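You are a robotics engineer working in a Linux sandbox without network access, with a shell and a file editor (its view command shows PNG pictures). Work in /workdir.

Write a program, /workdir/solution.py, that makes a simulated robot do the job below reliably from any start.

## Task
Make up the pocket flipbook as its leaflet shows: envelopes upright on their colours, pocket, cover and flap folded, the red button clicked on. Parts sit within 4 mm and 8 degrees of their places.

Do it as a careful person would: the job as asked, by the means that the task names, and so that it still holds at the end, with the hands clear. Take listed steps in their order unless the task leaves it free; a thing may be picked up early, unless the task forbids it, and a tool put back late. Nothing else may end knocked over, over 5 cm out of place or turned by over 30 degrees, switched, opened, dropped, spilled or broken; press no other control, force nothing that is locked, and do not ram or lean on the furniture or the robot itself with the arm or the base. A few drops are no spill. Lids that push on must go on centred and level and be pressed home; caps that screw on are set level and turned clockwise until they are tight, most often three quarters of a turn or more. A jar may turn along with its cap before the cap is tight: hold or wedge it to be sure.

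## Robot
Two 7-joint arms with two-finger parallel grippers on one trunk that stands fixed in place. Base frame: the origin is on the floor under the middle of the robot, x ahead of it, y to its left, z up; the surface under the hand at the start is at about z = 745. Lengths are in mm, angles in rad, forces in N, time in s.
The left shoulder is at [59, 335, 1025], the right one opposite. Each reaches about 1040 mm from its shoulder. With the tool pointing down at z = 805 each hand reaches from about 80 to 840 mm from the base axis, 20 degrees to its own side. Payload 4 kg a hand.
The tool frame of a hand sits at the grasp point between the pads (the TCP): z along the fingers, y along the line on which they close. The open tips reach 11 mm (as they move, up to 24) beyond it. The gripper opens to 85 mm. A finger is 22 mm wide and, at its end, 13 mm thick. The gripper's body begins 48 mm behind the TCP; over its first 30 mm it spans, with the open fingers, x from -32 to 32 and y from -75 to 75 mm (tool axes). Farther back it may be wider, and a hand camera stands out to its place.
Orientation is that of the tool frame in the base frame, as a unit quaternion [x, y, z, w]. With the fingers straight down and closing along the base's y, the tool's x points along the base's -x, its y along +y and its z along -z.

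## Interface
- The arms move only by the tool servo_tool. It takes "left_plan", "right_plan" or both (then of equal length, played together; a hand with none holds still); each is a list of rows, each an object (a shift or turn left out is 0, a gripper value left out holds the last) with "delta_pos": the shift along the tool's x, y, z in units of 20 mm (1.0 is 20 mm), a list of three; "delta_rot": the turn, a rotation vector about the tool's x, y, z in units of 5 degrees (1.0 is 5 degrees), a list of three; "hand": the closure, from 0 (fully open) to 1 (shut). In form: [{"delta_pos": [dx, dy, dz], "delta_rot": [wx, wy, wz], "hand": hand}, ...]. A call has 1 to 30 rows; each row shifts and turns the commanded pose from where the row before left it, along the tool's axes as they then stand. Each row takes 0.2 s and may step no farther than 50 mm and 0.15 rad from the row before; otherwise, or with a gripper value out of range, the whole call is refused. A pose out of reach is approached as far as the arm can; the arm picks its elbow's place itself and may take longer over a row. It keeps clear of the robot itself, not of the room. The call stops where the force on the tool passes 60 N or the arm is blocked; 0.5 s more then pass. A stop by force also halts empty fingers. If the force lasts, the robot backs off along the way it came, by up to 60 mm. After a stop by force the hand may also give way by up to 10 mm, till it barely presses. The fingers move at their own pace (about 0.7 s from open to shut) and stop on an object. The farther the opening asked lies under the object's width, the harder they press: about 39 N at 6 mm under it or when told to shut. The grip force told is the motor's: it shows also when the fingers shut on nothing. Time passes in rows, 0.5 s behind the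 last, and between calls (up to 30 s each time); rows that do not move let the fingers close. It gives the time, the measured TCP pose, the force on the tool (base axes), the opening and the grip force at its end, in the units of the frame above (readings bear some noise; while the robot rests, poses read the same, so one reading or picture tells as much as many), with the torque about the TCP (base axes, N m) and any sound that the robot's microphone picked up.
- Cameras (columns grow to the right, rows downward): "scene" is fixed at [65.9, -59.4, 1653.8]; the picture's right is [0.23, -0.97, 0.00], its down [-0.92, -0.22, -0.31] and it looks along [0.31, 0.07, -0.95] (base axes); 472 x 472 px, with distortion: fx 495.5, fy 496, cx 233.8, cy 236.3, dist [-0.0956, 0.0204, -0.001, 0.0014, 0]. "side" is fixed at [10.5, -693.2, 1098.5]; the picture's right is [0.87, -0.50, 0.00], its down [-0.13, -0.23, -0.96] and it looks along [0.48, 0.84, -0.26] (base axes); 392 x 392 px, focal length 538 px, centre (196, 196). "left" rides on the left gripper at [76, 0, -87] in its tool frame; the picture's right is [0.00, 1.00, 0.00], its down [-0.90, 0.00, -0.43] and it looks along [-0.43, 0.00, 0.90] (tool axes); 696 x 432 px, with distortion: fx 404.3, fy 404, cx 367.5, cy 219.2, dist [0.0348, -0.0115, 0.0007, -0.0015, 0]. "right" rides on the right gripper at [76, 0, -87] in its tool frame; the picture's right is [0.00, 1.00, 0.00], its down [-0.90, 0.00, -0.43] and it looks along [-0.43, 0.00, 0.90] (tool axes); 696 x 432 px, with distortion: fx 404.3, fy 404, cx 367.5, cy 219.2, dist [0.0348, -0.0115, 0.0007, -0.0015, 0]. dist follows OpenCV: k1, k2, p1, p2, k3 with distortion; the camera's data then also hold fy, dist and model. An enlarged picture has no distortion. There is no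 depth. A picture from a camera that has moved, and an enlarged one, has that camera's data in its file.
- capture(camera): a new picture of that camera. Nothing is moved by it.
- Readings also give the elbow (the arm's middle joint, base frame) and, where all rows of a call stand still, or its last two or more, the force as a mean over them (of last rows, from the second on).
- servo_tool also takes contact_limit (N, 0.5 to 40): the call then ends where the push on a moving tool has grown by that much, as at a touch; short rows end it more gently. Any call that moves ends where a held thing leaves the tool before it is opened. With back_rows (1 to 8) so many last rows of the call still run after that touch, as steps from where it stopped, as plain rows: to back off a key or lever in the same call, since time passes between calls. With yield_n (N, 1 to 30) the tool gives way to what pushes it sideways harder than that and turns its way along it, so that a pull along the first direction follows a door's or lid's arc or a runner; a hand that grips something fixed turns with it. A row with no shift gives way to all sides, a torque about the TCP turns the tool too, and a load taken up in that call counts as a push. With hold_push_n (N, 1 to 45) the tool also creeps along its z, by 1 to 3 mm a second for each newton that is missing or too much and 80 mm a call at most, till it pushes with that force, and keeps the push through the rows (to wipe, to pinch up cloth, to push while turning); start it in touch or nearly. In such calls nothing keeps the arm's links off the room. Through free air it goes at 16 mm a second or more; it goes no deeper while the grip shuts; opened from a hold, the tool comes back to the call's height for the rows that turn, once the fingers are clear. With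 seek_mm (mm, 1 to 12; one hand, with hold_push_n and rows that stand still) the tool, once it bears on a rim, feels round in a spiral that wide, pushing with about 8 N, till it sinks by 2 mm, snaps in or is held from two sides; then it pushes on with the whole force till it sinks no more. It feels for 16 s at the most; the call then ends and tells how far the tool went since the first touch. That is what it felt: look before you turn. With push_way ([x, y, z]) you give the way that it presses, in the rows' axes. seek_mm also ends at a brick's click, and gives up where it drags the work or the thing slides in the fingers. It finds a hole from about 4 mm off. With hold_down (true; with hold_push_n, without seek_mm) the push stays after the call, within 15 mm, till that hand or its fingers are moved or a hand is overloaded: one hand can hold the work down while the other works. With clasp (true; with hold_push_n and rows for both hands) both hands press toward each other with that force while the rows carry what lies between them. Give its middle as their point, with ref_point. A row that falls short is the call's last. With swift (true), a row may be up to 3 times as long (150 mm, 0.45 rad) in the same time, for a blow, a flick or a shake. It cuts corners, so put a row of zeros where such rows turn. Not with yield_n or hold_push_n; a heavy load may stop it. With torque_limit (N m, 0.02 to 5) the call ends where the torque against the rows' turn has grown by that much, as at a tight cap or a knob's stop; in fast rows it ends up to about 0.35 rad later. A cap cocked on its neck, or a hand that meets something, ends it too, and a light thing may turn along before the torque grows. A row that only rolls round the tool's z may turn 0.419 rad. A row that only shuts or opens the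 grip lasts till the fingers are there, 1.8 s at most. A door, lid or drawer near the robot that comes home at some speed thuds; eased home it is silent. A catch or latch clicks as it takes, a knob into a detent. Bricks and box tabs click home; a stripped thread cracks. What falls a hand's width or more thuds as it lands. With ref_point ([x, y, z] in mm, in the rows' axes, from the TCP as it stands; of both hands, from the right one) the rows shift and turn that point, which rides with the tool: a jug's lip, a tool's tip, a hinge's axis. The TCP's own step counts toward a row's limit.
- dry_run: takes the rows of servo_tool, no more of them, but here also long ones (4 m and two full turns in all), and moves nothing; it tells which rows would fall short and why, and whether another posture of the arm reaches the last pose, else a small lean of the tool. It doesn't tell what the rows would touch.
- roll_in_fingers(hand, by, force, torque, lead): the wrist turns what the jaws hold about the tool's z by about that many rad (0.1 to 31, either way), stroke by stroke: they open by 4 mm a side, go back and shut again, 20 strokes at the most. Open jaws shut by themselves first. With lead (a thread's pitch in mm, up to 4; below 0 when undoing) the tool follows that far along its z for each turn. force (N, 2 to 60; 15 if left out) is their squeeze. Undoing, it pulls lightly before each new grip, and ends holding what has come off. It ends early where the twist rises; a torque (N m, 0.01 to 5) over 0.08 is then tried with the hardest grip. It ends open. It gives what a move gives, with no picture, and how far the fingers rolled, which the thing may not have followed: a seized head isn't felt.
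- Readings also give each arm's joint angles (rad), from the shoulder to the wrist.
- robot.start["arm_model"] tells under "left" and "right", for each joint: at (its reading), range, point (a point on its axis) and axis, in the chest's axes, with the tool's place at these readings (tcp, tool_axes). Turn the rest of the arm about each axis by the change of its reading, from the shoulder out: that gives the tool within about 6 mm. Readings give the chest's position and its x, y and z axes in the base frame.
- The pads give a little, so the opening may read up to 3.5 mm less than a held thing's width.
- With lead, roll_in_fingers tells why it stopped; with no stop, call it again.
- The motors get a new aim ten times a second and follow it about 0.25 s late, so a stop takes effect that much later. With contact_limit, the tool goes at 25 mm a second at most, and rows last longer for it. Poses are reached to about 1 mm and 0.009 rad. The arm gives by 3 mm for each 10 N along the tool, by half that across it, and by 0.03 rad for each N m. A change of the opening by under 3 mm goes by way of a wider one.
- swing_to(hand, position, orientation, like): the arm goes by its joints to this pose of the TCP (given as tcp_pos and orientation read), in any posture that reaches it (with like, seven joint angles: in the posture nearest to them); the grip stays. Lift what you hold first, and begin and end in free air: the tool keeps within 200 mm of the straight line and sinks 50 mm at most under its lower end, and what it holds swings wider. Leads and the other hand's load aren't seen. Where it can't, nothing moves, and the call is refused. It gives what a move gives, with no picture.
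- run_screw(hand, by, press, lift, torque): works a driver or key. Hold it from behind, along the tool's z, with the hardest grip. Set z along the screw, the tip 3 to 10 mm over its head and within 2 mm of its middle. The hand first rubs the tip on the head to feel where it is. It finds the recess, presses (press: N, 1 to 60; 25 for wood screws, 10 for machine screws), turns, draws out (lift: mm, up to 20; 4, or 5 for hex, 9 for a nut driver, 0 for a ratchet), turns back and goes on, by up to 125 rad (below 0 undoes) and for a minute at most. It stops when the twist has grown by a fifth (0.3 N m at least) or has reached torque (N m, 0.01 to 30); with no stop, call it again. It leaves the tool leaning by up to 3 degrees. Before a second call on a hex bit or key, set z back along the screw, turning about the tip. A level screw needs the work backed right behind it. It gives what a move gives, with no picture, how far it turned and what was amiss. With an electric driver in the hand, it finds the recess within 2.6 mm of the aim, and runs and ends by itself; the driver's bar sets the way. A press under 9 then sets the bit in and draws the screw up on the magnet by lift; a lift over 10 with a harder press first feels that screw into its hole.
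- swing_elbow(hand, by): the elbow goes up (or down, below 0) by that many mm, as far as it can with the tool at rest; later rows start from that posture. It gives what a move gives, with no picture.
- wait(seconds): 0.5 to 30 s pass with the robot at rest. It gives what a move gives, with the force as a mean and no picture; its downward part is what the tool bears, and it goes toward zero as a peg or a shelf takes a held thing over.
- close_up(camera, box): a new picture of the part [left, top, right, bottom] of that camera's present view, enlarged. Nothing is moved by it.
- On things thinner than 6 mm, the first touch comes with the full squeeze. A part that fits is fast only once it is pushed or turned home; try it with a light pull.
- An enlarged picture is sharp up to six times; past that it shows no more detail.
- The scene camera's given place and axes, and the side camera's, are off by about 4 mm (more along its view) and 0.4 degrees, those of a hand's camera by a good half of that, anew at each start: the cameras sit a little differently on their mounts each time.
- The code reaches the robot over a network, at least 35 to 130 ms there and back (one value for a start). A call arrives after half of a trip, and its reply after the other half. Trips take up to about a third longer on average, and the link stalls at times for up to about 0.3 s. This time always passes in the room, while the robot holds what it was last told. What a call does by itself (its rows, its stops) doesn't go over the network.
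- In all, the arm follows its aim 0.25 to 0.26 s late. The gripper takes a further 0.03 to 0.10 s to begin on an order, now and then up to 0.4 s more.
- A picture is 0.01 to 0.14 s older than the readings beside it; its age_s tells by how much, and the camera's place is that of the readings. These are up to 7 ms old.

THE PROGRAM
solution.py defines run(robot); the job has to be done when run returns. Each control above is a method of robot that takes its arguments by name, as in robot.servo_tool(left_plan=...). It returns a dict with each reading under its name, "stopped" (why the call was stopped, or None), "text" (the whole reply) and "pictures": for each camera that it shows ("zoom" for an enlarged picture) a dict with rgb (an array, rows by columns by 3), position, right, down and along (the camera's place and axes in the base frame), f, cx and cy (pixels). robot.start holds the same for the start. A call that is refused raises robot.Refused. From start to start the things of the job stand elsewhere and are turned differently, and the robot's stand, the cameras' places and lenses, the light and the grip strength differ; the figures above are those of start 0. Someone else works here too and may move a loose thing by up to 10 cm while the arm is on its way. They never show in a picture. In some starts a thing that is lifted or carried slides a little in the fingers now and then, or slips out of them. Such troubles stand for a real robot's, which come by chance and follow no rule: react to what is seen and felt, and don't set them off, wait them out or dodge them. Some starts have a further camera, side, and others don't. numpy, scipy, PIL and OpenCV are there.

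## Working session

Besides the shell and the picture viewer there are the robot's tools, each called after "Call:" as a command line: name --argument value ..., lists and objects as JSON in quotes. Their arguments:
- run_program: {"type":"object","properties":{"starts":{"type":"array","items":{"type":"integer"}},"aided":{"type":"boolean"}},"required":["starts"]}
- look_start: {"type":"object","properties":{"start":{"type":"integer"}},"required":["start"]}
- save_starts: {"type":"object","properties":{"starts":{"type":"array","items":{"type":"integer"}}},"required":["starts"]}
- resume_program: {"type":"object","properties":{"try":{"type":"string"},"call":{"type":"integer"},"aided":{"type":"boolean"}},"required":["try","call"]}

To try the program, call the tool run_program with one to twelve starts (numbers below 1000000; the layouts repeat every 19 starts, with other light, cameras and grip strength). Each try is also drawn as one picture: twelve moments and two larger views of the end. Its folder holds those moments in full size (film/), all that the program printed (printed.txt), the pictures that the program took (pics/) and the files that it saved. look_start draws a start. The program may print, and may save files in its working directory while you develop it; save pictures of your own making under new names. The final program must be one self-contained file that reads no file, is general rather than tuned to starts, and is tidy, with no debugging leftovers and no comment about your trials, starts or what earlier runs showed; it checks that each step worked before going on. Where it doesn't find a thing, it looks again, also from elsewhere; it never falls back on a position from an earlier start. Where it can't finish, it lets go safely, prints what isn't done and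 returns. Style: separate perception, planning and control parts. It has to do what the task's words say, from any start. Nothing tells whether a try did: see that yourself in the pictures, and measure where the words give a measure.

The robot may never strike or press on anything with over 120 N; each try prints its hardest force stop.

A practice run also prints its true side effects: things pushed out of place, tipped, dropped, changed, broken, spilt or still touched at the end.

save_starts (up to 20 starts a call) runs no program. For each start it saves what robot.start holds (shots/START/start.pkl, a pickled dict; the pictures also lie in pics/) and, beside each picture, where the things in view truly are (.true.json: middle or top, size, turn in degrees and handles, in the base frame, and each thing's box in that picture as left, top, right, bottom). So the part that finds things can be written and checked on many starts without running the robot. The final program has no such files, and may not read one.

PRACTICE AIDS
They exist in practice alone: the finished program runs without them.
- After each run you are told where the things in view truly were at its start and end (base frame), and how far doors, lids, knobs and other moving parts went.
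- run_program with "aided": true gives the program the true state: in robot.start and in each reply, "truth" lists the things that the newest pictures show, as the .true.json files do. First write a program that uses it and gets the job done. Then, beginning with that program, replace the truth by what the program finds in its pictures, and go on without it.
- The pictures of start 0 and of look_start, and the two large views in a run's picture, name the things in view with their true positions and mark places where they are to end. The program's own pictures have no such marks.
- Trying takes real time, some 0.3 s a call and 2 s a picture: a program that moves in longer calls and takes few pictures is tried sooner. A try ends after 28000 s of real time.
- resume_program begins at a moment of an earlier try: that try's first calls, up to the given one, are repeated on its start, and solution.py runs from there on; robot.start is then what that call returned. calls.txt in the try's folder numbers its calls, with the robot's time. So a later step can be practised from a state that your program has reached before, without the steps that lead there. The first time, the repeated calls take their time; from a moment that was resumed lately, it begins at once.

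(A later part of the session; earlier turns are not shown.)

```bash
cd /workdir && ls && wc -l src/*.py && cat build.py
```

```text
build.py
coll.py
collect.py
cv.sh
d1.py
dev.py
e1.py
ed.py
exp.py
exp_a.py
exp_d.py
exp_e.py
exp_g.py
expl.py
hh.py
kin.py
lay.json
layouts.py
ld.sh
lg.sh
lib0.py
lib1.py
lx.sh
mk.sh
mkx.py
mock.py
mont.py
old
ov.py
pics
rectify.py
runs
shots
solution.py
src
start0
t1.py
t10.py
t11.py
t12.py
t13.py
t14.py
t15.py
t16.py
t17.py
t18.py
t19.py
t2.py
t20.py
t3.py
t4.py
t5.py
t6.py
t7.py
t8.py
t9.py
top.py
view
wrap.py
  163 src/a_geom.py
  159 src/b_view.py
  284 src/b_w_fit.py
  139 src/c_kin.py
   36 src/d_hand.py
  374 src/d_plan.py
  208 src/e_ctl.py
  141 src/f_find.py
  448 src/f_job.py
   83 src/x_dev.py
 2035 total
run 059: gusset squaring in (final 56..72), cover overdrive 98 lands 73..97 OK. cream fallen on book NOT seen (paleness), false positive on blue patch
"""build.py final | dev [first=K from=RUN last=K watch=a,b exp=file]"""
import sys,glob,base64,pickle,re
src=''.join(open(f).read() for f in sorted(glob.glob('/workdir/src/[a-f]_*.py')))
src=re.sub(r'\n{4,}','\n\n\n',src)
o=dict(a.split('=') for a in sys.argv[2:])
if sys.argv[1]=='dev':
    first=int(o.get('first',0)); st=''
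    if 'from' in o:
        f=glob.glob(f"/workdir/runs/{o['from']}*/state{first}.pkl")[0]; b=open(f,'rb').read(); st=base64.b64encode(b).decode(); print('resume',f.split('/')[3],'call',pickle.loads(b)['n'])
    src+=f"\nFIRST={first};LAST={int(o.get('last',99))};WATCH={o.get('watch','').split(',')!r};STATE={st!r}\n"+open('/workdir/wrap.py').read()
    if 'exp' in o: src+=open(o['exp']).read()
compile(src,'solution.py','exec'); open('/workdir/solution.py','w').write(src)
```

```bash
cd /workdir && cat src/f_job.py
```

```text
class Job:
    """The leaflet's steps."""

    def __init__(self, robot):
        self.room = Room()
        self.body = Body(robot, self.room)
        self.finder = Finder(robot, self.body, self.room)
        self.eyes, self.planner = self.finder.eyes, self.body.planner
        self.left, self.right = self.body.arms.values()
        self.goal, self.flap_azimuth = None, None
        self.carrier, self.taken_at, self.span = None, None, None

    @property
    def book(self):
        return self.finder.book

    def steps(self):
        return [("finding the parts", self.finder.survey), ("making room", self.make_room),
                *[("the " + LABELS[colour], partial(self.put_envelope, colour)) for colour in COLOURS],
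                ("the pocket", self.fold_pocket), ("the cover", self.fold_cover), ("the flap", self.fold_flap),
                ("the button", self.put_button), ("the last check", self.inspect)]

    def let_go(self):
        """Put back what is carried, and take both hands away."""
        if self.carrier:
            with suppress(Failed):
                self.body.approach(self.carrier, self.taken_at, None)
            self.carrier.touch(-100 * UP, 2, 4)
            self.release()
        for arm in (self.left, self.right):
            self.body.rise(arm, 70)
        for arm in (self.left, self.right):
            self.body.park(arm)

    # ---------------------------------------------------------------- taking things

    def reach_for(self, name, plan, hands=HANDS):
        """Bring a hand over a thing and see it from there. plan(thing) gives (hand, grip, span, later poses)."""
        for _ in range(6):
            guess = self.finder.things[name]
            hand, grip, span, later = plan(guess)
            arm = self.body.make_way(hand, hands)
            self.body.travel(arm, [backed(grip, 75), grip, *later], span + GRIP_PLAY)
            if not self.finder.see(name, self.eyes.view(hand)):
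                self.finder.find(name, hands)
                continue
            thing = self.finder.things[name]
            distance, turned = guess.offset(thing)
            if distance < (4 if name in self.finder.lifted else 12) and turned < 15 \
                    and abs(thing.height - guess.height) < 4:
                return arm, thing.pose(guess.local_pose(grip)), span
        raise Failed(f"the hand did not get over the {LABELS[name]}")

    def take(self, name, arm, grip, span):
        """Come down to a grip, close the fingers and lift; True if they then hold the thing."""
        arm.go(backed(grip, 22), step=25)
        if not self.finder.still_there(name, self.eyes.view(arm.name)):
            return False
        if name == "button":
            self.close_on_button(arm, grip)
        else:
            grip = self.close_on_envelope(arm, grip, span, 3 * (name in self.finder.lifted))
        self.finder.lifted.add(name)
        if arm.holds(span) and not arm.shift(22 * UP, step=8) and arm.holds(span):
            self.carrier, self.taken_at, self.span = arm, grip, span
            return True
        arm.grip(span + GRIP_PLAY)
        self.planner.balked.append(grip)
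        return False

    def close_on_button(self, arm, grip):
        if not arm.go(grip, step=5, contact_limit=3):
            arm.settle(grip)
            arm.grip(0)

    def close_on_envelope(self, arm, grip, span, doubt):
        """Close at a grip, or deeper by `doubt` if there is room; gives the grip that it came to.

        Where the ground is in the way, the fingers skim it and squeeze gently, lest they climb the envelope.
        One of them then holds the book down while the other peels the envelope off.
        """
        growth = tip_reach(span) - tip_reach(arm.width)
        if not arm.go(backed(grip, -doubt - growth), step=5, contact_limit=2.5):
            grip = backed(grip, -doubt / 2)
            arm.settle(grip)
            arm.grip(span - 4)
        elif (grip[0] - arm.pos) @ grip[1][:, 2] + growth < 7:
            arm.level()
            arm.go(backed((arm.aim, arm.aim_rot), growth - 0.3))
            arm.grip(span - 3)
            if arm.holds(span):
                arm.rock(np.sign((self.book.at([-45, 0, 0]) - arm.pos) @ arm.rot[:, 1]), 9, turn_step=0.03)
        return grip

    def still_carried(self, name):
        """Whether the thing is still between the fingers; if not, it is expected under the hand."""
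        arm = self.carrier
        if not arm.holds(self.span):
            turned = Rotation.from_matrix(arm.rot @ self.taken_at[1].T).as_euler("zyx", degrees=True)[0]
            self.finder.things[name] = Frame(*arm.pos[:2], self.finder.things[name].yaw + turned, 30)
            self.carrier = None
        return bool(self.carrier)

    def release(self, play=GRIP_PLAY):
        self.carrier.grip(self.span + play)
        self.body.rise(self.carrier)
        self.carrier = None

    # ---------------------------------------------------------------- making room

    def make_room(self, insist=False):
        """Put the book and the button where both hands can get at them. A hemmed-in button waits, unless it can't."""
        if not self.goal or self.goal.offset(self.book)[0] > 20:
            self.goal, self.flap_azimuth = self.planner.book_place(self.book)
        goal, azimuth = self.goal, self.flap_azimuth
        for _ in range(6):
            place = self.planner.button_place(self.finder.things["button"], self.book, goal, azimuth)
            if place and (insist or self.staging_grip(self.finder.things["button"], place)[0] < 10):
                self.move_button(place)
            elif (not place and np.any(np.array(goal.offset(self.book)) > (3, 2))
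                  and self.planner.book_cost(self.book, azimuth) > self.planner.book_cost(goal, azimuth) + 2):
                self.slide_book(goal)
                self.finder.find_book()
            else:
                return

    def staging_grip(self, button, place):
        waiting = [thing for thing in self.finder.things.values() if thing.height == REST_TOP]
        return self.planner.button_grip(HANDS, [button, place], 0,
                                        open_book_blocks(self.book) + envelope_blocks(waiting))

    def move_button(self, place):
        def plan(button):
            _, hand, azimuth = self.staging_grip(button, place)
            grip, goal = (over_button(frame.origin, azimuth, 0) for frame in (button, place))
            return hand, grip, BUTTON_WIDTH, [goal]

        arm, grip, span = self.reach_for("button", plan)
        if self.take("button", arm, grip, span):
            goal = place.origin + grip[0] - self.finder.things["button"].origin, grip[1]
            arm.follow([raised(grip, 28), raised(goal, 28), raised(goal, 6)], step=20)
            if self.still_carried("button"):
                arm.touch(-14 * UP, 2)
                self.release()
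                self.finder.things["button"] = place
        self.finder.find("button")

    def slide_book(self, goal):
        """Drag the book along the table with two fingertips on its back."""
        book = self.book
        hand, grip = self.planner.slide_grip(book, goal)
        arm = self.body.make_way(hand)
        self.body.approach(arm, book.pose(grip), FULL_OPEN, [goal.pose(grip)], above=22)
        self.finder.see_book(self.eyes.view(hand))
        if book.offset(self.book)[0] < 5 and arm.touch(-28 * UP, 2):
            drag = goal.at(grip[0]) - book.at(grip[0])
            arm.press(6, along=[drag + 1.5 * drag / max(1, np.linalg.norm(drag))], turned=wrap(goal.yaw - book.yaw))
            self.finder.book = goal
        self.body.rise(arm)

    # ---------------------------------------------------------------- the envelopes

    def put_envelope(self, colour):
        def plan(envelope):
            target = self.finder.slot(colour)
            clinging = any(envelope.offset(self.finder.slot(patch))[0] < 25 for patch in COLOURS)
            hand, grip, span = self.planner.envelope_grip(envelope, target, self.finder.ground(colour), clinging)
            return hand, envelope.pose(grip), span, [target.pose(grip)]

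        for _ in range(8):
            arm, *grip = self.reach_for(colour, plan)
            distance, turned = self.finder.things[colour].offset(self.finder.slot(colour))
            laid = distance < 2.5 and turned < 4 or self.take(colour, arm, *grip) and self.lay_envelope(arm, colour)
            if laid and self.press_envelope(arm, colour):
                return
        raise Failed(f"the {LABELS[colour]} did not come to lie on its colour")

    def lay_envelope(self, arm, colour):
        """Carry an envelope to its colour and let it down; True if that was done."""
        def in_hand(points):
            return arm.pos + (points - grip[0]) @ grip[1] @ arm.rot.T

        grip = self.finder.things[colour].local_pose(self.taken_at)
        lookout = self.book.moved(*(31 * grip[1][:2, 0] - [45, 0]), 0, 35).pose(grip)
        for pose in (lookout, raised(lookout, 50)):
            arm.go(pose, step=25)
            if not self.still_carried(colour):
                return False
            view = self.eyes.view(arm.name)
            view.hide(in_hand(box_points((-31, 31), (-25, 25), (0, 3), 4)), 4)
            if self.finder.see_book(view):
                break
        position, axes = self.finder.slot(colour).pose(grip)
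        arm.follow([(position + 32 * UP, axes), (position + 13 * UP, axes)], step=20)
        snowflake = find_snowflake(self.eyes.view(arm.name), colour, in_hand(SNOWFLAKE), 14)
        if not self.still_carried(colour):
            return False
        slid = np.zeros(3) if snowflake is None else snowflake - in_hand(SNOWFLAKE)
        arm.settle((position - slid + 8 * UP, axes), step=10)
        arm.touch(-15 * UP, 2)
        self.release(7)
        self.finder.things[colour] = self.finder.slot(colour)
        return True

    def envelope_offset(self, colour, view):
        """How far the snowflake lies from where it belongs."""
        wanted = self.finder.slot(colour).at(SNOWFLAKE)
        snowflake = find_snowflake(view, colour, wanted, 12)
        return np.inf if snowflake is None else np.linalg.norm(snowflake - wanted)

    def press_envelope(self, arm, colour):
        view = self.eyes.view(arm.name)
        self.finder.see_book(view)
        if self.envelope_offset(colour, view) > 3.2:
            return False
        arm.grip(0)
        arm.go(tips_at(self.finder.slot(colour).at([0, 0, 10]), arm.aim_rot), step=15)
        arm.touch(-16 * UP, 3)
        arm.press(9)
        self.body.rise(arm)
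        return True

    # ---------------------------------------------------------------- the folds

    def way(self, poses):
        return [self.book.pose(pose) for pose in poses]

    def fold_pocket(self):
        """The left hand holds the book; the right one folds the pocket and keeps it down."""
        for _ in range(3):
            self.finder.find("button")
            self.finder.find_book()
            self.make_room(insist=True)
            self.body.approach(self.body.make_way("left"), self.book.pose(BOOK_HOLD), 0, above=12)
            if self.envelope_offset("cream", self.eyes.view("left")) < 6:
                self.left.hold(22, 20)
                self.sweep_pocket()
                self.left.shift(10 * UP, step=2)
                for view in self.finder.views_of_book(["left"]):
                    if self.finder.see_book(view) and shows_pocket_folded(view, self.book):
                        return
            self.let_go()
        raise Failed("the pocket did not fold over")

    def sweep_pocket(self):
        """Lift the pocket's edge with the side of a fingertip, and push the pocket over."""
        book, right = self.book, self.right
        self.body.approach(right, book.pose(POCKET_START), 0, self.way([POCKET_HOLD, FLAP_HOLD]))
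        right.settle(book.pose(POCKET_START), step=4)
        if right.touch(16 * book.v, 2, 1):
            right.press(2.5, book.v, POCKET.arc(20, 50, 3) @ book.rot.T, lead=2)
        right.follow(self.way(POCKET_STAND), step=5)
        self.square_gusset()
        right.follow(self.way(POCKET_SWEEP), step=5)
        right.hold(22)

    def square_gusset(self):
        """Bear on the foot of the upright pocket and draw it up, so that it bends on both of its scores."""
        right, inward = self.right, self.book.v
        right.touch(-6 * UP, 1.5, 1)
        right.press(7, inward, lead=7)
        start = right.pos
        for lift in (2, 2, 1, 0.5, 0.5):
            if (right.pos - start) @ inward < POCKET.strip - 1.5:
                right.press(7, inward, [lift * UP], step=1, lead=0)

    def crease(self, arm, fold, pose, opening, angles, later):
        """Slide a fingertip along the table to a panel's edge and lift the edge, so that the panel stays raised."""
        book = self.book
        self.body.approach(arm, book.pose(pose), opening, self.way(later))
        arm.touch(-14 * UP, 1.5)
        inward = -book.rot @ fold.out
        arm.press(1.5, along=[(10 + 0.14 * fold.point(0, angles[0], fold.length, 0)[2]) * inward], step=2, lead=0)
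        arm.press(2.5, inward, fold.arc(*angles, 8) @ book.rot.T, step=fold.length / 14, lead=1)

    def seat(self, arm, fold, force, height):
        """Press a panel on the pin and rub it inward, then back; True once the fingertips have sunk to a height."""
        inward = -self.book.rot @ fold.out
        arm.press(force)
        start = arm.pos
        for goal in (1.5, 3, 4.5, 6, -2, -4):
            if arm.tip[2] > TABLE + height:
                arm.press(force, along=[1.2 * (goal - (arm.pos - start) @ inward) * inward], step=0.4, lead=1)
        return arm.tip[2] < TABLE + height

    def land(self, arm, fold, way, force, height):
        """Lay a raised panel down with the shut fingers, and seat it on the pin; True if that was done."""
        for _ in range(2):
            arm.follow(way, step=2.5, contact_limit=3)
            arm.aim_rot = way[-1][1]
            if self.seat(arm, fold, force, height):
                return True
            arm.follow(way[-3::-1], step=3)
        return False

    def fold_cover(self):
        """The left hand stands the cover and its spine up, lays the cover on the pin and keeps it down."""
        left, right = self.left, self.right
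        self.pinch_cover()
        left.follow(self.way(SPINE_BEND), step=3)
        right.shift(12 * UP, step=3)
        right.go(self.book.pose(raised(POCKET_TIP_HOLD, 8)), step=4)
        right.hold(14)
        left.grip(40)
        left.go(backed((left.aim, left.aim_rot), 46), step=10)
        left.follow(self.way(COVER_ROUND), step=12, width=0)
        left.trim()
        left.follow(self.way(COVER_SWEEP), step=5, contact_limit=2.5)
        right.shift(5 * UP, step=2)
        right.follow(self.way(POCKET_LEAVE), step=4)
        right.hold(14, 24)
        if not self.land(left, COVER, self.way(COVER_LAND), 8, 11.5):
            raise Failed("the cover's hole did not go on the stud")
        left.press(12, stay=True)

    def pinch_cover(self):
        """Get a finger under the cover, raise it, and take it between the fingers."""
        left = self.left
        for _ in range(3):
            if self.finder.cover_angle < 15:
                self.crease(left, COVER, COVER_CREASE, 64, (self.finder.cover_angle, 74), [COVER_FORK, COVER_HOLD])
                left.shift(10 * self.book.rot @ COVER.along(70), step=4)
            else:
                self.body.approach(left, self.book.pose(COVER_RETURN[0]), 50, self.way([COVER_FORK, COVER_HOLD]))
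            left.follow(self.way(COVER_RETURN), step=15, width=50)
            left.trim()
            left.follow(self.way(COVER_RAISE), step=5, contact_limit=5)
            left.trim()
            left.grip(0)
            if left.width > 3:
                return
            self.body.rise(left, 100)
            any(map(self.finder.see_book, self.finder.views_of_book(["left"])))
        raise Failed("the cover did not come between the fingers")

    def fold_flap(self):
        """The right hand stands the flap and its wing up, lays the flap on the pin and keeps it down."""
        right, sweep = self.right, flap_sweep(self.flap_azimuth)
        for _ in range(3):
            right.shift(10 * UP, step=3)
            self.follow_pin()
            self.raise_flap()
            self.body.approach(right, self.book.pose(sweep[0]), 0, self.way(sweep[1:]))
            right.settle(self.book.pose(sweep[0]), step=10)
            if self.land(right, FLAP, self.way(flap_landing(self.flap_azimuth)), 6, 15.5) \
                    and shows_book_shut(self.eyes.view("left"), self.book):
                right.press(8, stay=True)
                self.left.shift(12 * UP, step=3)
                return
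        raise Failed("the flap's hole did not go on the stud")

    def raise_flap(self):
        right = self.right
        self.crease(right, FLAP, FLAP_CREASE, 24, (8, 70), [FLAP_FORK])
        right.follow(self.way([raised(FLAP_FORK, 22), FLAP_FORK]), step=15, width=36)
        right.trim()
        right.follow(self.way(FLAP_RAISE), step=2.5, contact_limit=6)
        right.go(backed((right.aim, right.aim_rot), 45), step=8)

    def follow_pin(self):
        """Look at the pin, and take the book to have shifted with it."""
        near = self.book.at(PIN)
        for pose in self.way(PIN_LOOKS):
            self.body.travel(self.right, [pose], 50)
            pin = find_pin(self.eyes.view("right", near), near, 10)
            if pin is not None:
                self.finder.book = Frame(*(self.book.origin + pin - near)[:2], self.book.yaw)
                return
        raise Failed("the stud does not show")

    # ---------------------------------------------------------------- the button

    def put_button(self):
        left = self.left
        press = self.book.pose(button_press(self.flap_azimuth))

        def plan(button):
            _, hand, azimuth = self.planner.button_grip(["left"], [button], BUTTON_LEAN, closed_book_blocks(self.book),
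                                                        self.body.beside(left), press)
            return hand, over_button(button.origin, azimuth, BUTTON_LEAN), BUTTON_WIDTH, [press]

        for _ in range(5):
            _, grip, span = self.reach_for("button", plan, ["left"])
            foot = grip[1].T @ (self.finder.things["button"].origin - grip[0])
            if self.take("button", left, grip, span) and self.click_button(press, foot * [1, 0, 1]):
                self.release()
                return
        raise Failed("the button did not click on")

    def click_button(self, press, foot):
        """Carry the button, whose foot is at a point of the tool's axes, to the pin and press it on."""
        left, axes = self.left, press[1]
        self.body.travel(left, [raised(press, 45), press])
        for height in (25, 32, 20):
            left.settle(raised(press, height), step=10)
            if not self.still_carried("button"):
                return False
            near, position = self.book.at(PIN), left.pos + left.rot @ foot
            view = self.eyes.view("left", near + 8 * UP, 35)
            view.free[:] = 1
            pin = find_pin(view, near, 10)
            button = measure_button(view, Frame(*position[:2], 0, position[2] - TABLE), held=True)
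            if pin is not None and button:
                foot = left.rot.T @ (button.origin - left.pos)
                return self.feel_for_pin((np.r_[pin[:2], TABLE + PIN[2] + 3] - axes @ foot, axes), foot)
        raise Failed("the stud and the button do not show")

    def feel_for_pin(self, start, foot):
        """Let the button down at one spot after another round a pose, and press where it sinks; True at the click."""
        left = self.left
        left.clicked = False
        for offset in PROBES:
            left.settle((start[0] + offset, start[1]), within=0.3, step=5)
            left.touch(-14 * UP, 2.5, 1)
            if left.clicked or (left.pos + left.rot @ foot)[2] - TABLE < PIN[2] - 2.5:
                left.press(10, lead=5)
                if left.clicked:
                    return True
            left.go((np.r_[left.aim[:2], start[0][2]], start[1]), step=3)
            if not self.still_carried("button"):
                return False
        raise Failed("the button did not find the stud")

    def inspect(self):
        """With the hands off, see that the book stays shut and the button on its pin."""
        self.let_go()
        seat = self.book.moved(*PIN[:2], 0, BUTTON_SEAT)
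        for view in self.finder.views_of_book(HANDS):
            button = measure_button(view, seat)
            if button and button.offset(seat)[0] < 10 and shows_book_shut(view, self.book):
                return self.let_go()
        raise Failed("the book does not show shut and buttoned")


def run(robot):
    job = Job(robot)
    steps = job.steps()
    for done, (_, step) in enumerate(steps):
        try:
            step()
        except (Failed, robot.Refused) as error:
            print(f"Stopped, as {error}. Not done: {', '.join(name for name, _ in steps[done:])}.")
            with suppress(Failed, robot.Refused):
                job.let_go()
            return
    print("The flipbook is made up.")
```

```bash
cd /workdir && cat src/a_geom.py src/b_view.py
```

```text
"""Makes up the pocket flipbook: envelopes, pocket, cover, flap and button.

The parts of this file: geometry and dimensions, perception, planning, control, and the job's steps.
Lengths are in mm, angles in degrees (joints in rad), forces in N.
"""
from contextlib import suppress
from functools import lru_cache, partial
from itertools import product

import cv2
import numpy as np
from scipy.optimize import least_squares
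from scipy.spatial import ConvexHull, cKDTree
from scipy.spatial.transform import Rotation

# ======================================================================== geometry and dimensions

U, V, UP = np.eye(3)
TABLE = 745.0

FULL_OPEN = 85.5
PAD = 6.35

ENVELOPE = (62.0, 44.0)
ENVELOPE_THICK = 3.0
SNOWFLAKE = np.array([0.0, 9.0, ENVELOPE_THICK])
REST_TOP = 13.0
CARD_TOP = 1.2
PIN = np.array([19.0, 0.0, 18.7])
PIN_BALL = 0.8
BUTTON_RADIUS, BUTTON_HEIGHT, BUTTON_SEAT = 8.6, 12.0, 12.6
BUTTON_PROFILE = [(0, 0), (0, 9.3), (0.8, 10.6), (2.5, 11.5), (5, 12)]
LEAFLET_WIDTH, LEAFLET_HEIGHT, LEAFLET_LEAN, LEAFLET_DOUBT = 420.0, 265.0, 32.0, 3.0


class Failed(Exception):
    """A step could not be done."""


def turn(axis, degrees):
    axis = np.asarray(axis, float)
    return Rotation.from_rotvec(axis / np.linalg.norm(axis) * np.radians(degrees)).as_matrix()


def angle_between(axes, other):
    return Rotation.from_matrix(axes.T @ other).magnitude()


def heading(degrees):
    a = np.radians(degrees)
    return np.array([np.cos(a), np.sin(a), 0.0])


def wrap(degrees):
    return (degrees + 180.0) % 360.0 - 180.0


def unit(vectors):
    return vectors / np.linalg.norm(vectors, axis=-1, keepdims=True)


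def cross(a, b):
    """np.cross for two single vectors, and much quicker."""
    return np.array([a[1] * b[2] - a[2] * b[1], a[2] * b[0] - a[0] * b[2], a[0] * b[1] - a[1] * b[0]])


class Frame:
    """A frame on the table, level unless a normal is given: u to the thing's right, v toward its top, z up."""

    def __init__(self, x, y, yaw, height=0.0, normal=UP):
        self.origin = np.array([x, y, TABLE + height], float)
        self.yaw, self.height, self.normal = float(wrap(yaw)), height, normal
        self.u = unit(cross(heading(yaw + 90), normal))
        self.v = cross(normal, self.u)
        self.rot = np.column_stack([self.u, self.v, normal])

    def at(self, points):
        return self.origin + np.asarray(points, float) @ self.rot.T

    def local(self, points):
        return (np.asarray(points, float) - self.origin) @ self.rot

    def pose(self, pose):
        """A tool pose (position, axes) given in this frame, in the base frame."""
        return self.at(pose[0]), self.rot @ pose[1]

    def local_pose(self, pose):
        return self.local(pose[0]), self.rot.T @ pose[1]

    def moved(self, u, v, yaw=0.0, height=None):
        return Frame(*self.at([u, v, 0])[:2], self.yaw + yaw, self.height if height is None else height)

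    def offset(self, other):
        """How far another frame lies from this one, and by how much it is turned."""
        return np.linalg.norm((other.origin - self.origin)[:2]), abs(wrap(other.yaw - self.yaw))


class Fold:
    """A panel that hangs on the book's back by a narrow strip, with a score on either side of the strip."""

    def __init__(self, azimuth, hinge, strip, length):
        self.azimuth, self.hinge, self.strip, self.length = azimuth, hinge, strip, length
        self.out = heading(azimuth)

    def along(self, angle):
        """The direction from the hinge to the edge of a panel that is lifted by this angle."""
        return self.out * np.cos(np.radians(angle)) + UP * np.sin(np.radians(angle))

    def point(self, strip_angle, angle, reach, side, face=-0.5):
        """A point `reach` up the panel, `side` along its hinge and `face` off its middle toward the inside."""
        root = self.out * self.hinge + self.strip * self.along(strip_angle) + 0.5 * UP
        return root + reach * self.along(angle) + face * self.along(angle + 90) + side * np.abs(np.cross(UP, self.out))

    def arc(self, start, end, count):
        """The shifts of the panel's edge as it is lifted, in so many steps, from one angle to another."""
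        points = self.length * np.array([self.along(angle) for angle in np.linspace(start, end, count + 1)])
        return points[1:] - points[0]


CIRCLE = np.array([heading(angle) for angle in range(0, 360, 8)])
POCKET = Fold(-90, 60.0, 4.7, 36.0)
COVER = Fold(180, 43.0, 8.7, 83.0)
FLAP = Fold(0, 43.0, 10.8, 36.0)
POCKET_ANGLE, FLAP_ANGLE = 20.0, 22.0
COLOURS = ("red", "cream", "blue", "green")
LABELS = {**{colour: colour + " envelope" for colour in COLOURS}, "button": "button"}
HANDS = ("left", "right")


def slot(colour, cover_angle):
    """The middle of a colour's frame in the open book."""
    side = 31.0 if colour in ("red", "blue") else -31.0
    if colour in ("blue", "cream"):
        return np.array([0.0, side, CARD_TOP])
    return COVER.point(0, cover_angle, 41.5, side, CARD_TOP - 0.5)


def corners(width, depth):
    return np.array([[-1, -1, 0], [1, -1, 0], [1, 1, 0], [-1, 1, 0]]) * [width / 2, depth / 2, 0]


def sheet(width, depth, height):
    """Points all over a level rectangle."""
    u, v = np.meshgrid(*(np.linspace(-size / 2, size / 2, int(size / 1.5)) for size in (width, depth)))
    return np.column_stack([u.ravel(), v.ravel(), np.full(u.size, height)])


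def open_book_top():
    """Points all over the open book, in its frame, with the cover down as it is under a finger."""
    x, y = (axis.reshape(-1, 1) for axis in np.meshgrid(np.linspace(0, 1, 25), np.linspace(-1, 1, 60)))
    return np.vstack([sheet(188, 120, CARD_TOP) - 40.5 * U, FLAP.point(0, FLAP_ANGLE, FLAP.length * x, 45 * y, 0.7),
                      POCKET.point(0, POCKET_ANGLE, POCKET.length * x, 27.5 * x + (39 - 29.5 * x) * y, 0.7),
                      PIN * U + 5 * CIRCLE + 8.5 * UP, PIN + 1.9 * CIRCLE])


def resting_plane(envelope, ground):
    """The plane (normal, offset) in which an envelope comes to rest, if let down on the table and these points."""
    under = np.all(np.abs(envelope.local(ground)[:, :2]) < np.array(ENVELOPE) / 2, 1)
    foot = envelope.at(corners(*ENVELOPE)) * [1, 1, 0] + TABLE * UP
    planes = ConvexHull(np.vstack([ground[under], foot, foot - 5 * UP])).equations
    planes = planes[planes[:, 2] > 0.5]
    plane = planes[((planes[:, :2] @ envelope.origin[:2] + planes[:, 3]) / planes[:, 2]).argmax()]
    return plane[:3], -plane[3]


# ======================================================================== perception

class View:
    """A picture with its camera's place and lens; `correction` shifts and tilts it, in the axes of its `mount`."""

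    def __init__(self, picture, mount, correction):
        self.rgb = np.asarray(picture["rgb"], np.float32)
        self.mount = mount
        shift, spin = self.corrected(correction)
        self.position = np.array(picture["position"], float) + shift
        self.axes = spin @ np.column_stack([picture["right"], picture["down"], picture["along"]])
        self.focal = np.array([picture["f"], picture.get("fy", picture["f"])])
        self.centre = np.array([picture["cx"], picture["cy"]])
        self.dist = picture.get("dist", (0, 0, 0, 0, 0))
        self.size = np.array(self.rgb.shape[1::-1])
        self.free = np.ones(self.rgb.shape[:2], np.float32)

    def corrected(self, correction):
        """A correction as a shift and a turn in the base frame."""
        tilt = self.mount[:, :2] @ np.radians(correction[3:])
        return self.mount @ correction[:3], Rotation.from_rotvec(tilt).as_matrix()

    def project(self, points):
        """Pixels (counted from the picture's corner) of points in the base frame."""
        seen = (points - self.position) @ self.axes
        x, y = (np.clip(seen[..., k] / np.maximum(seen[..., 2], 1.0), -1.3, 1.3) for k in (0, 1))
        k1, k2, p1, p2, k3 = self.dist
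        r2 = x * x + y * y
        gain = 1 + r2 * (k1 + r2 * (k2 + r2 * k3))
        return self.centre + self.focal * np.stack([x * gain + 2 * p1 * x * y + p2 * (r2 + 2 * x * x),
                                                    y * gain + p1 * (r2 + 2 * y * y) + 2 * p2 * x * y], -1)

    def scale(self, points):
        """Pixels per mm at these points."""
        return self.focal[0] / np.maximum((points - self.position) @ self.axes[:, 2], 1.0)

    def hide(self, points, radius):
        """Mark what lies behind small balls at these points as not seen."""
        points = points[(points - self.position) @ self.axes[:, 2] > 30]
        for pixel, scale in zip(self.project(points), self.scale(points)):
            cv2.circle(self.free, (int(pixel[0]), int(pixel[1])), int(radius * scale) + 1, 0, -1)

    def sample(self, points, spacing=0.0):
        """The tones (see `tones`) at a grid of points that far apart, and where they can be seen."""
        grid = (self.project(points) - 0.5).astype(np.float32)
        blur = 0.4 * spacing * self.scale(points.mean((0, 1)))
        image = cv2.GaussianBlur(self.rgb, (0, 0), blur) if blur > 0.5 else self.rgb
        colours, free = (cv2.remap(i, grid, None, cv2.INTER_LINEAR) for i in (image, self.free))
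        return tones(colours), free > 0.99


def tones(rgb):
    """Red against green, blue against green, and brightness, all on log scales: shade changes only the last."""
    red, green, blue = np.moveaxis(np.log(rgb + 10), -1, 0)
    return red - green, blue - green, green


def ramp(value, low, high):
    return np.clip((value - low) / (high - low), 0, 1)


def box(u, v, width, depth):
    return lambda x, y: (np.abs(x - u) <= width / 2) & (np.abs(y - v) <= depth / 2)


def rim(u, v, width, depth, broad):
    """A band of this breadth round a box."""
    inner, outer = box(u, v, width, depth), box(u, v, width + 2 * broad, depth + 2 * broad)
    return lambda x, y: outer(x, y) & ~inner(x, y)


def ring(inner, outer):
    return lambda x, y: (np.hypot(x, y) >= inner) & (np.hypot(x, y) <= outer)


class Overhead:
    """A square of a level plane, redrawn from a view as seen from straight above."""

    def __init__(self, view, middle, height, span, cell):
        self.view, self.height, self.cell = view, height, cell
        ticks = np.arange(-span, span + cell / 2, cell)
        x, y = np.meshgrid(middle[0] + ticks, middle[1] + ticks, indexing="ij")
        self.points = np.stack([x, y, np.full_like(x, TABLE + height)], -1)
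        (self.red, self.blue, self.light), self.seen = view.sample(self.points, cell)

    def tint(self, name):
        """How surely each cell shows this colour, from 0 to 1."""
        red, blue = self.red, self.blue
        if name == "red":
            share = cv2.morphologyEx(ramp(red, 0.45, 0.7), cv2.MORPH_CLOSE, np.ones((int(8 / self.cell) | 1,) * 2))
        elif name == "blue":
            share = ramp(-red, 0.05, 0.2) * ramp(blue, -0.1, 0.0)
        elif name == "green":
            share = ramp(-red, 0.12, 0.3) * ramp(-blue, 0.02, 0.1)
        elif name == "dark":
            share = ramp(-self.light, -4.3, -3.9) * ramp(blue - red, -0.3, -0.15)
        else:
            wood = self.seen & (np.abs(red - 0.19) < 0.1) & (np.abs(blue + 0.36) < 0.12)
            level = np.median((blue - red)[wood]) if wood.any() else -0.52
            share = ramp(blue - red - level, 0.1, 0.22) * ramp(red, -0.2, -0.1) * ramp(self.light, 4.2, 4.6)
        return (share * self.seen).astype(np.float32)

    def within(self, frame, shape):
        """The cells of a shape in a frame that are seen."""
        return shape(*np.moveaxis(frame.local(self.points), -1, 0)[:2]) & self.seen

    def distance(self, point):
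        return np.linalg.norm((self.points - point)[..., :2], axis=-1)

    def match(self, pattern, size, yaws, handicap=0.0):
        """The frame in which a pattern of (colour, weight, shape) fits best, and its score: 1 for a perfect fit."""
        ticks = np.arange(-np.ceil(size / self.cell), np.ceil(size / self.cell) + 1) * self.cell
        x, y = np.meshgrid(ticks, ticks, indexing="ij")
        tints = {name: self.tint(name) for name, _, _ in pattern}
        best, best_score = None, -np.inf
        for yaw in yaws:
            cos, sin, _ = heading(yaw)
            kernels = {name: np.zeros_like(x, np.float32) for name in tints}
            for name, weight, shape in pattern:
                inside = shape(x * cos + y * sin, y * cos - x * sin)
                kernels[name] += weight * inside / inside.sum()
            scores = sum(cv2.filter2D(tints[name], -1, kernels[name], borderType=cv2.BORDER_CONSTANT)
                         for name in tints)
            scores = cv2.GaussianBlur(scores, (0, 0), 0.7) - handicap
            peak = np.unravel_index(scores.argmax(), scores.shape)
            if scores[peak] > best_score:
                best, best_score = Frame(*self.points[peak][:2], yaw), scores[peak]
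        return best, float(best_score)

    def behind(self, leaflet):
        """The cells that are hidden by the leaflet, whose pictures look like the things."""
        if leaflet is None:
            return False
        eye, cells = leaflet.local(self.view.position), leaflet.local(self.points)
        face = heading(LEAFLET_LEAN) @ [V, -UP, U]
        share = (-eye @ face) / np.maximum((cells - eye) @ face, 1e-6)
        hit = eye + share[..., None] * (cells - eye)
        return (share < 1) & (np.abs(hit[..., 0]) < LEAFLET_WIDTH / 2 + 10) & (hit[..., 2] < LEAFLET_HEIGHT + 20)


def book_pattern(bare):
    pattern = []
    for colour in ("red", "blue", "green"):
        u, v, _ = slot(colour, 5)
        pattern += [(colour, 1 / 3, rim(u, v, 51, 34, 6)), (colour, -1 / 3, rim(u, v, 71, 53, 6))]
        if bare:
            pattern.append((colour, -1 / 3, box(u, v, 40, 24)))
    return pattern


def envelope_pattern(colour):
    return [(colour, 1, box(0, 0, 59, 41)), (colour, -1, rim(0, 0, 66, 48, 7))]


BUTTON_PATTERN = [("red", 1, ring(0, 7.5)), ("red", -2, ring(15, 22))]
LEAFLET_PATTERN = [("pale", 1, box(0, 8, 410, 12)), ("pale", -1, box(0, -6, 410, 8)),
                   ("pale", -0.15, box(-230, 5, 20, 10)), ("pale", -0.15, box(230, 5, 20, 10))]
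```

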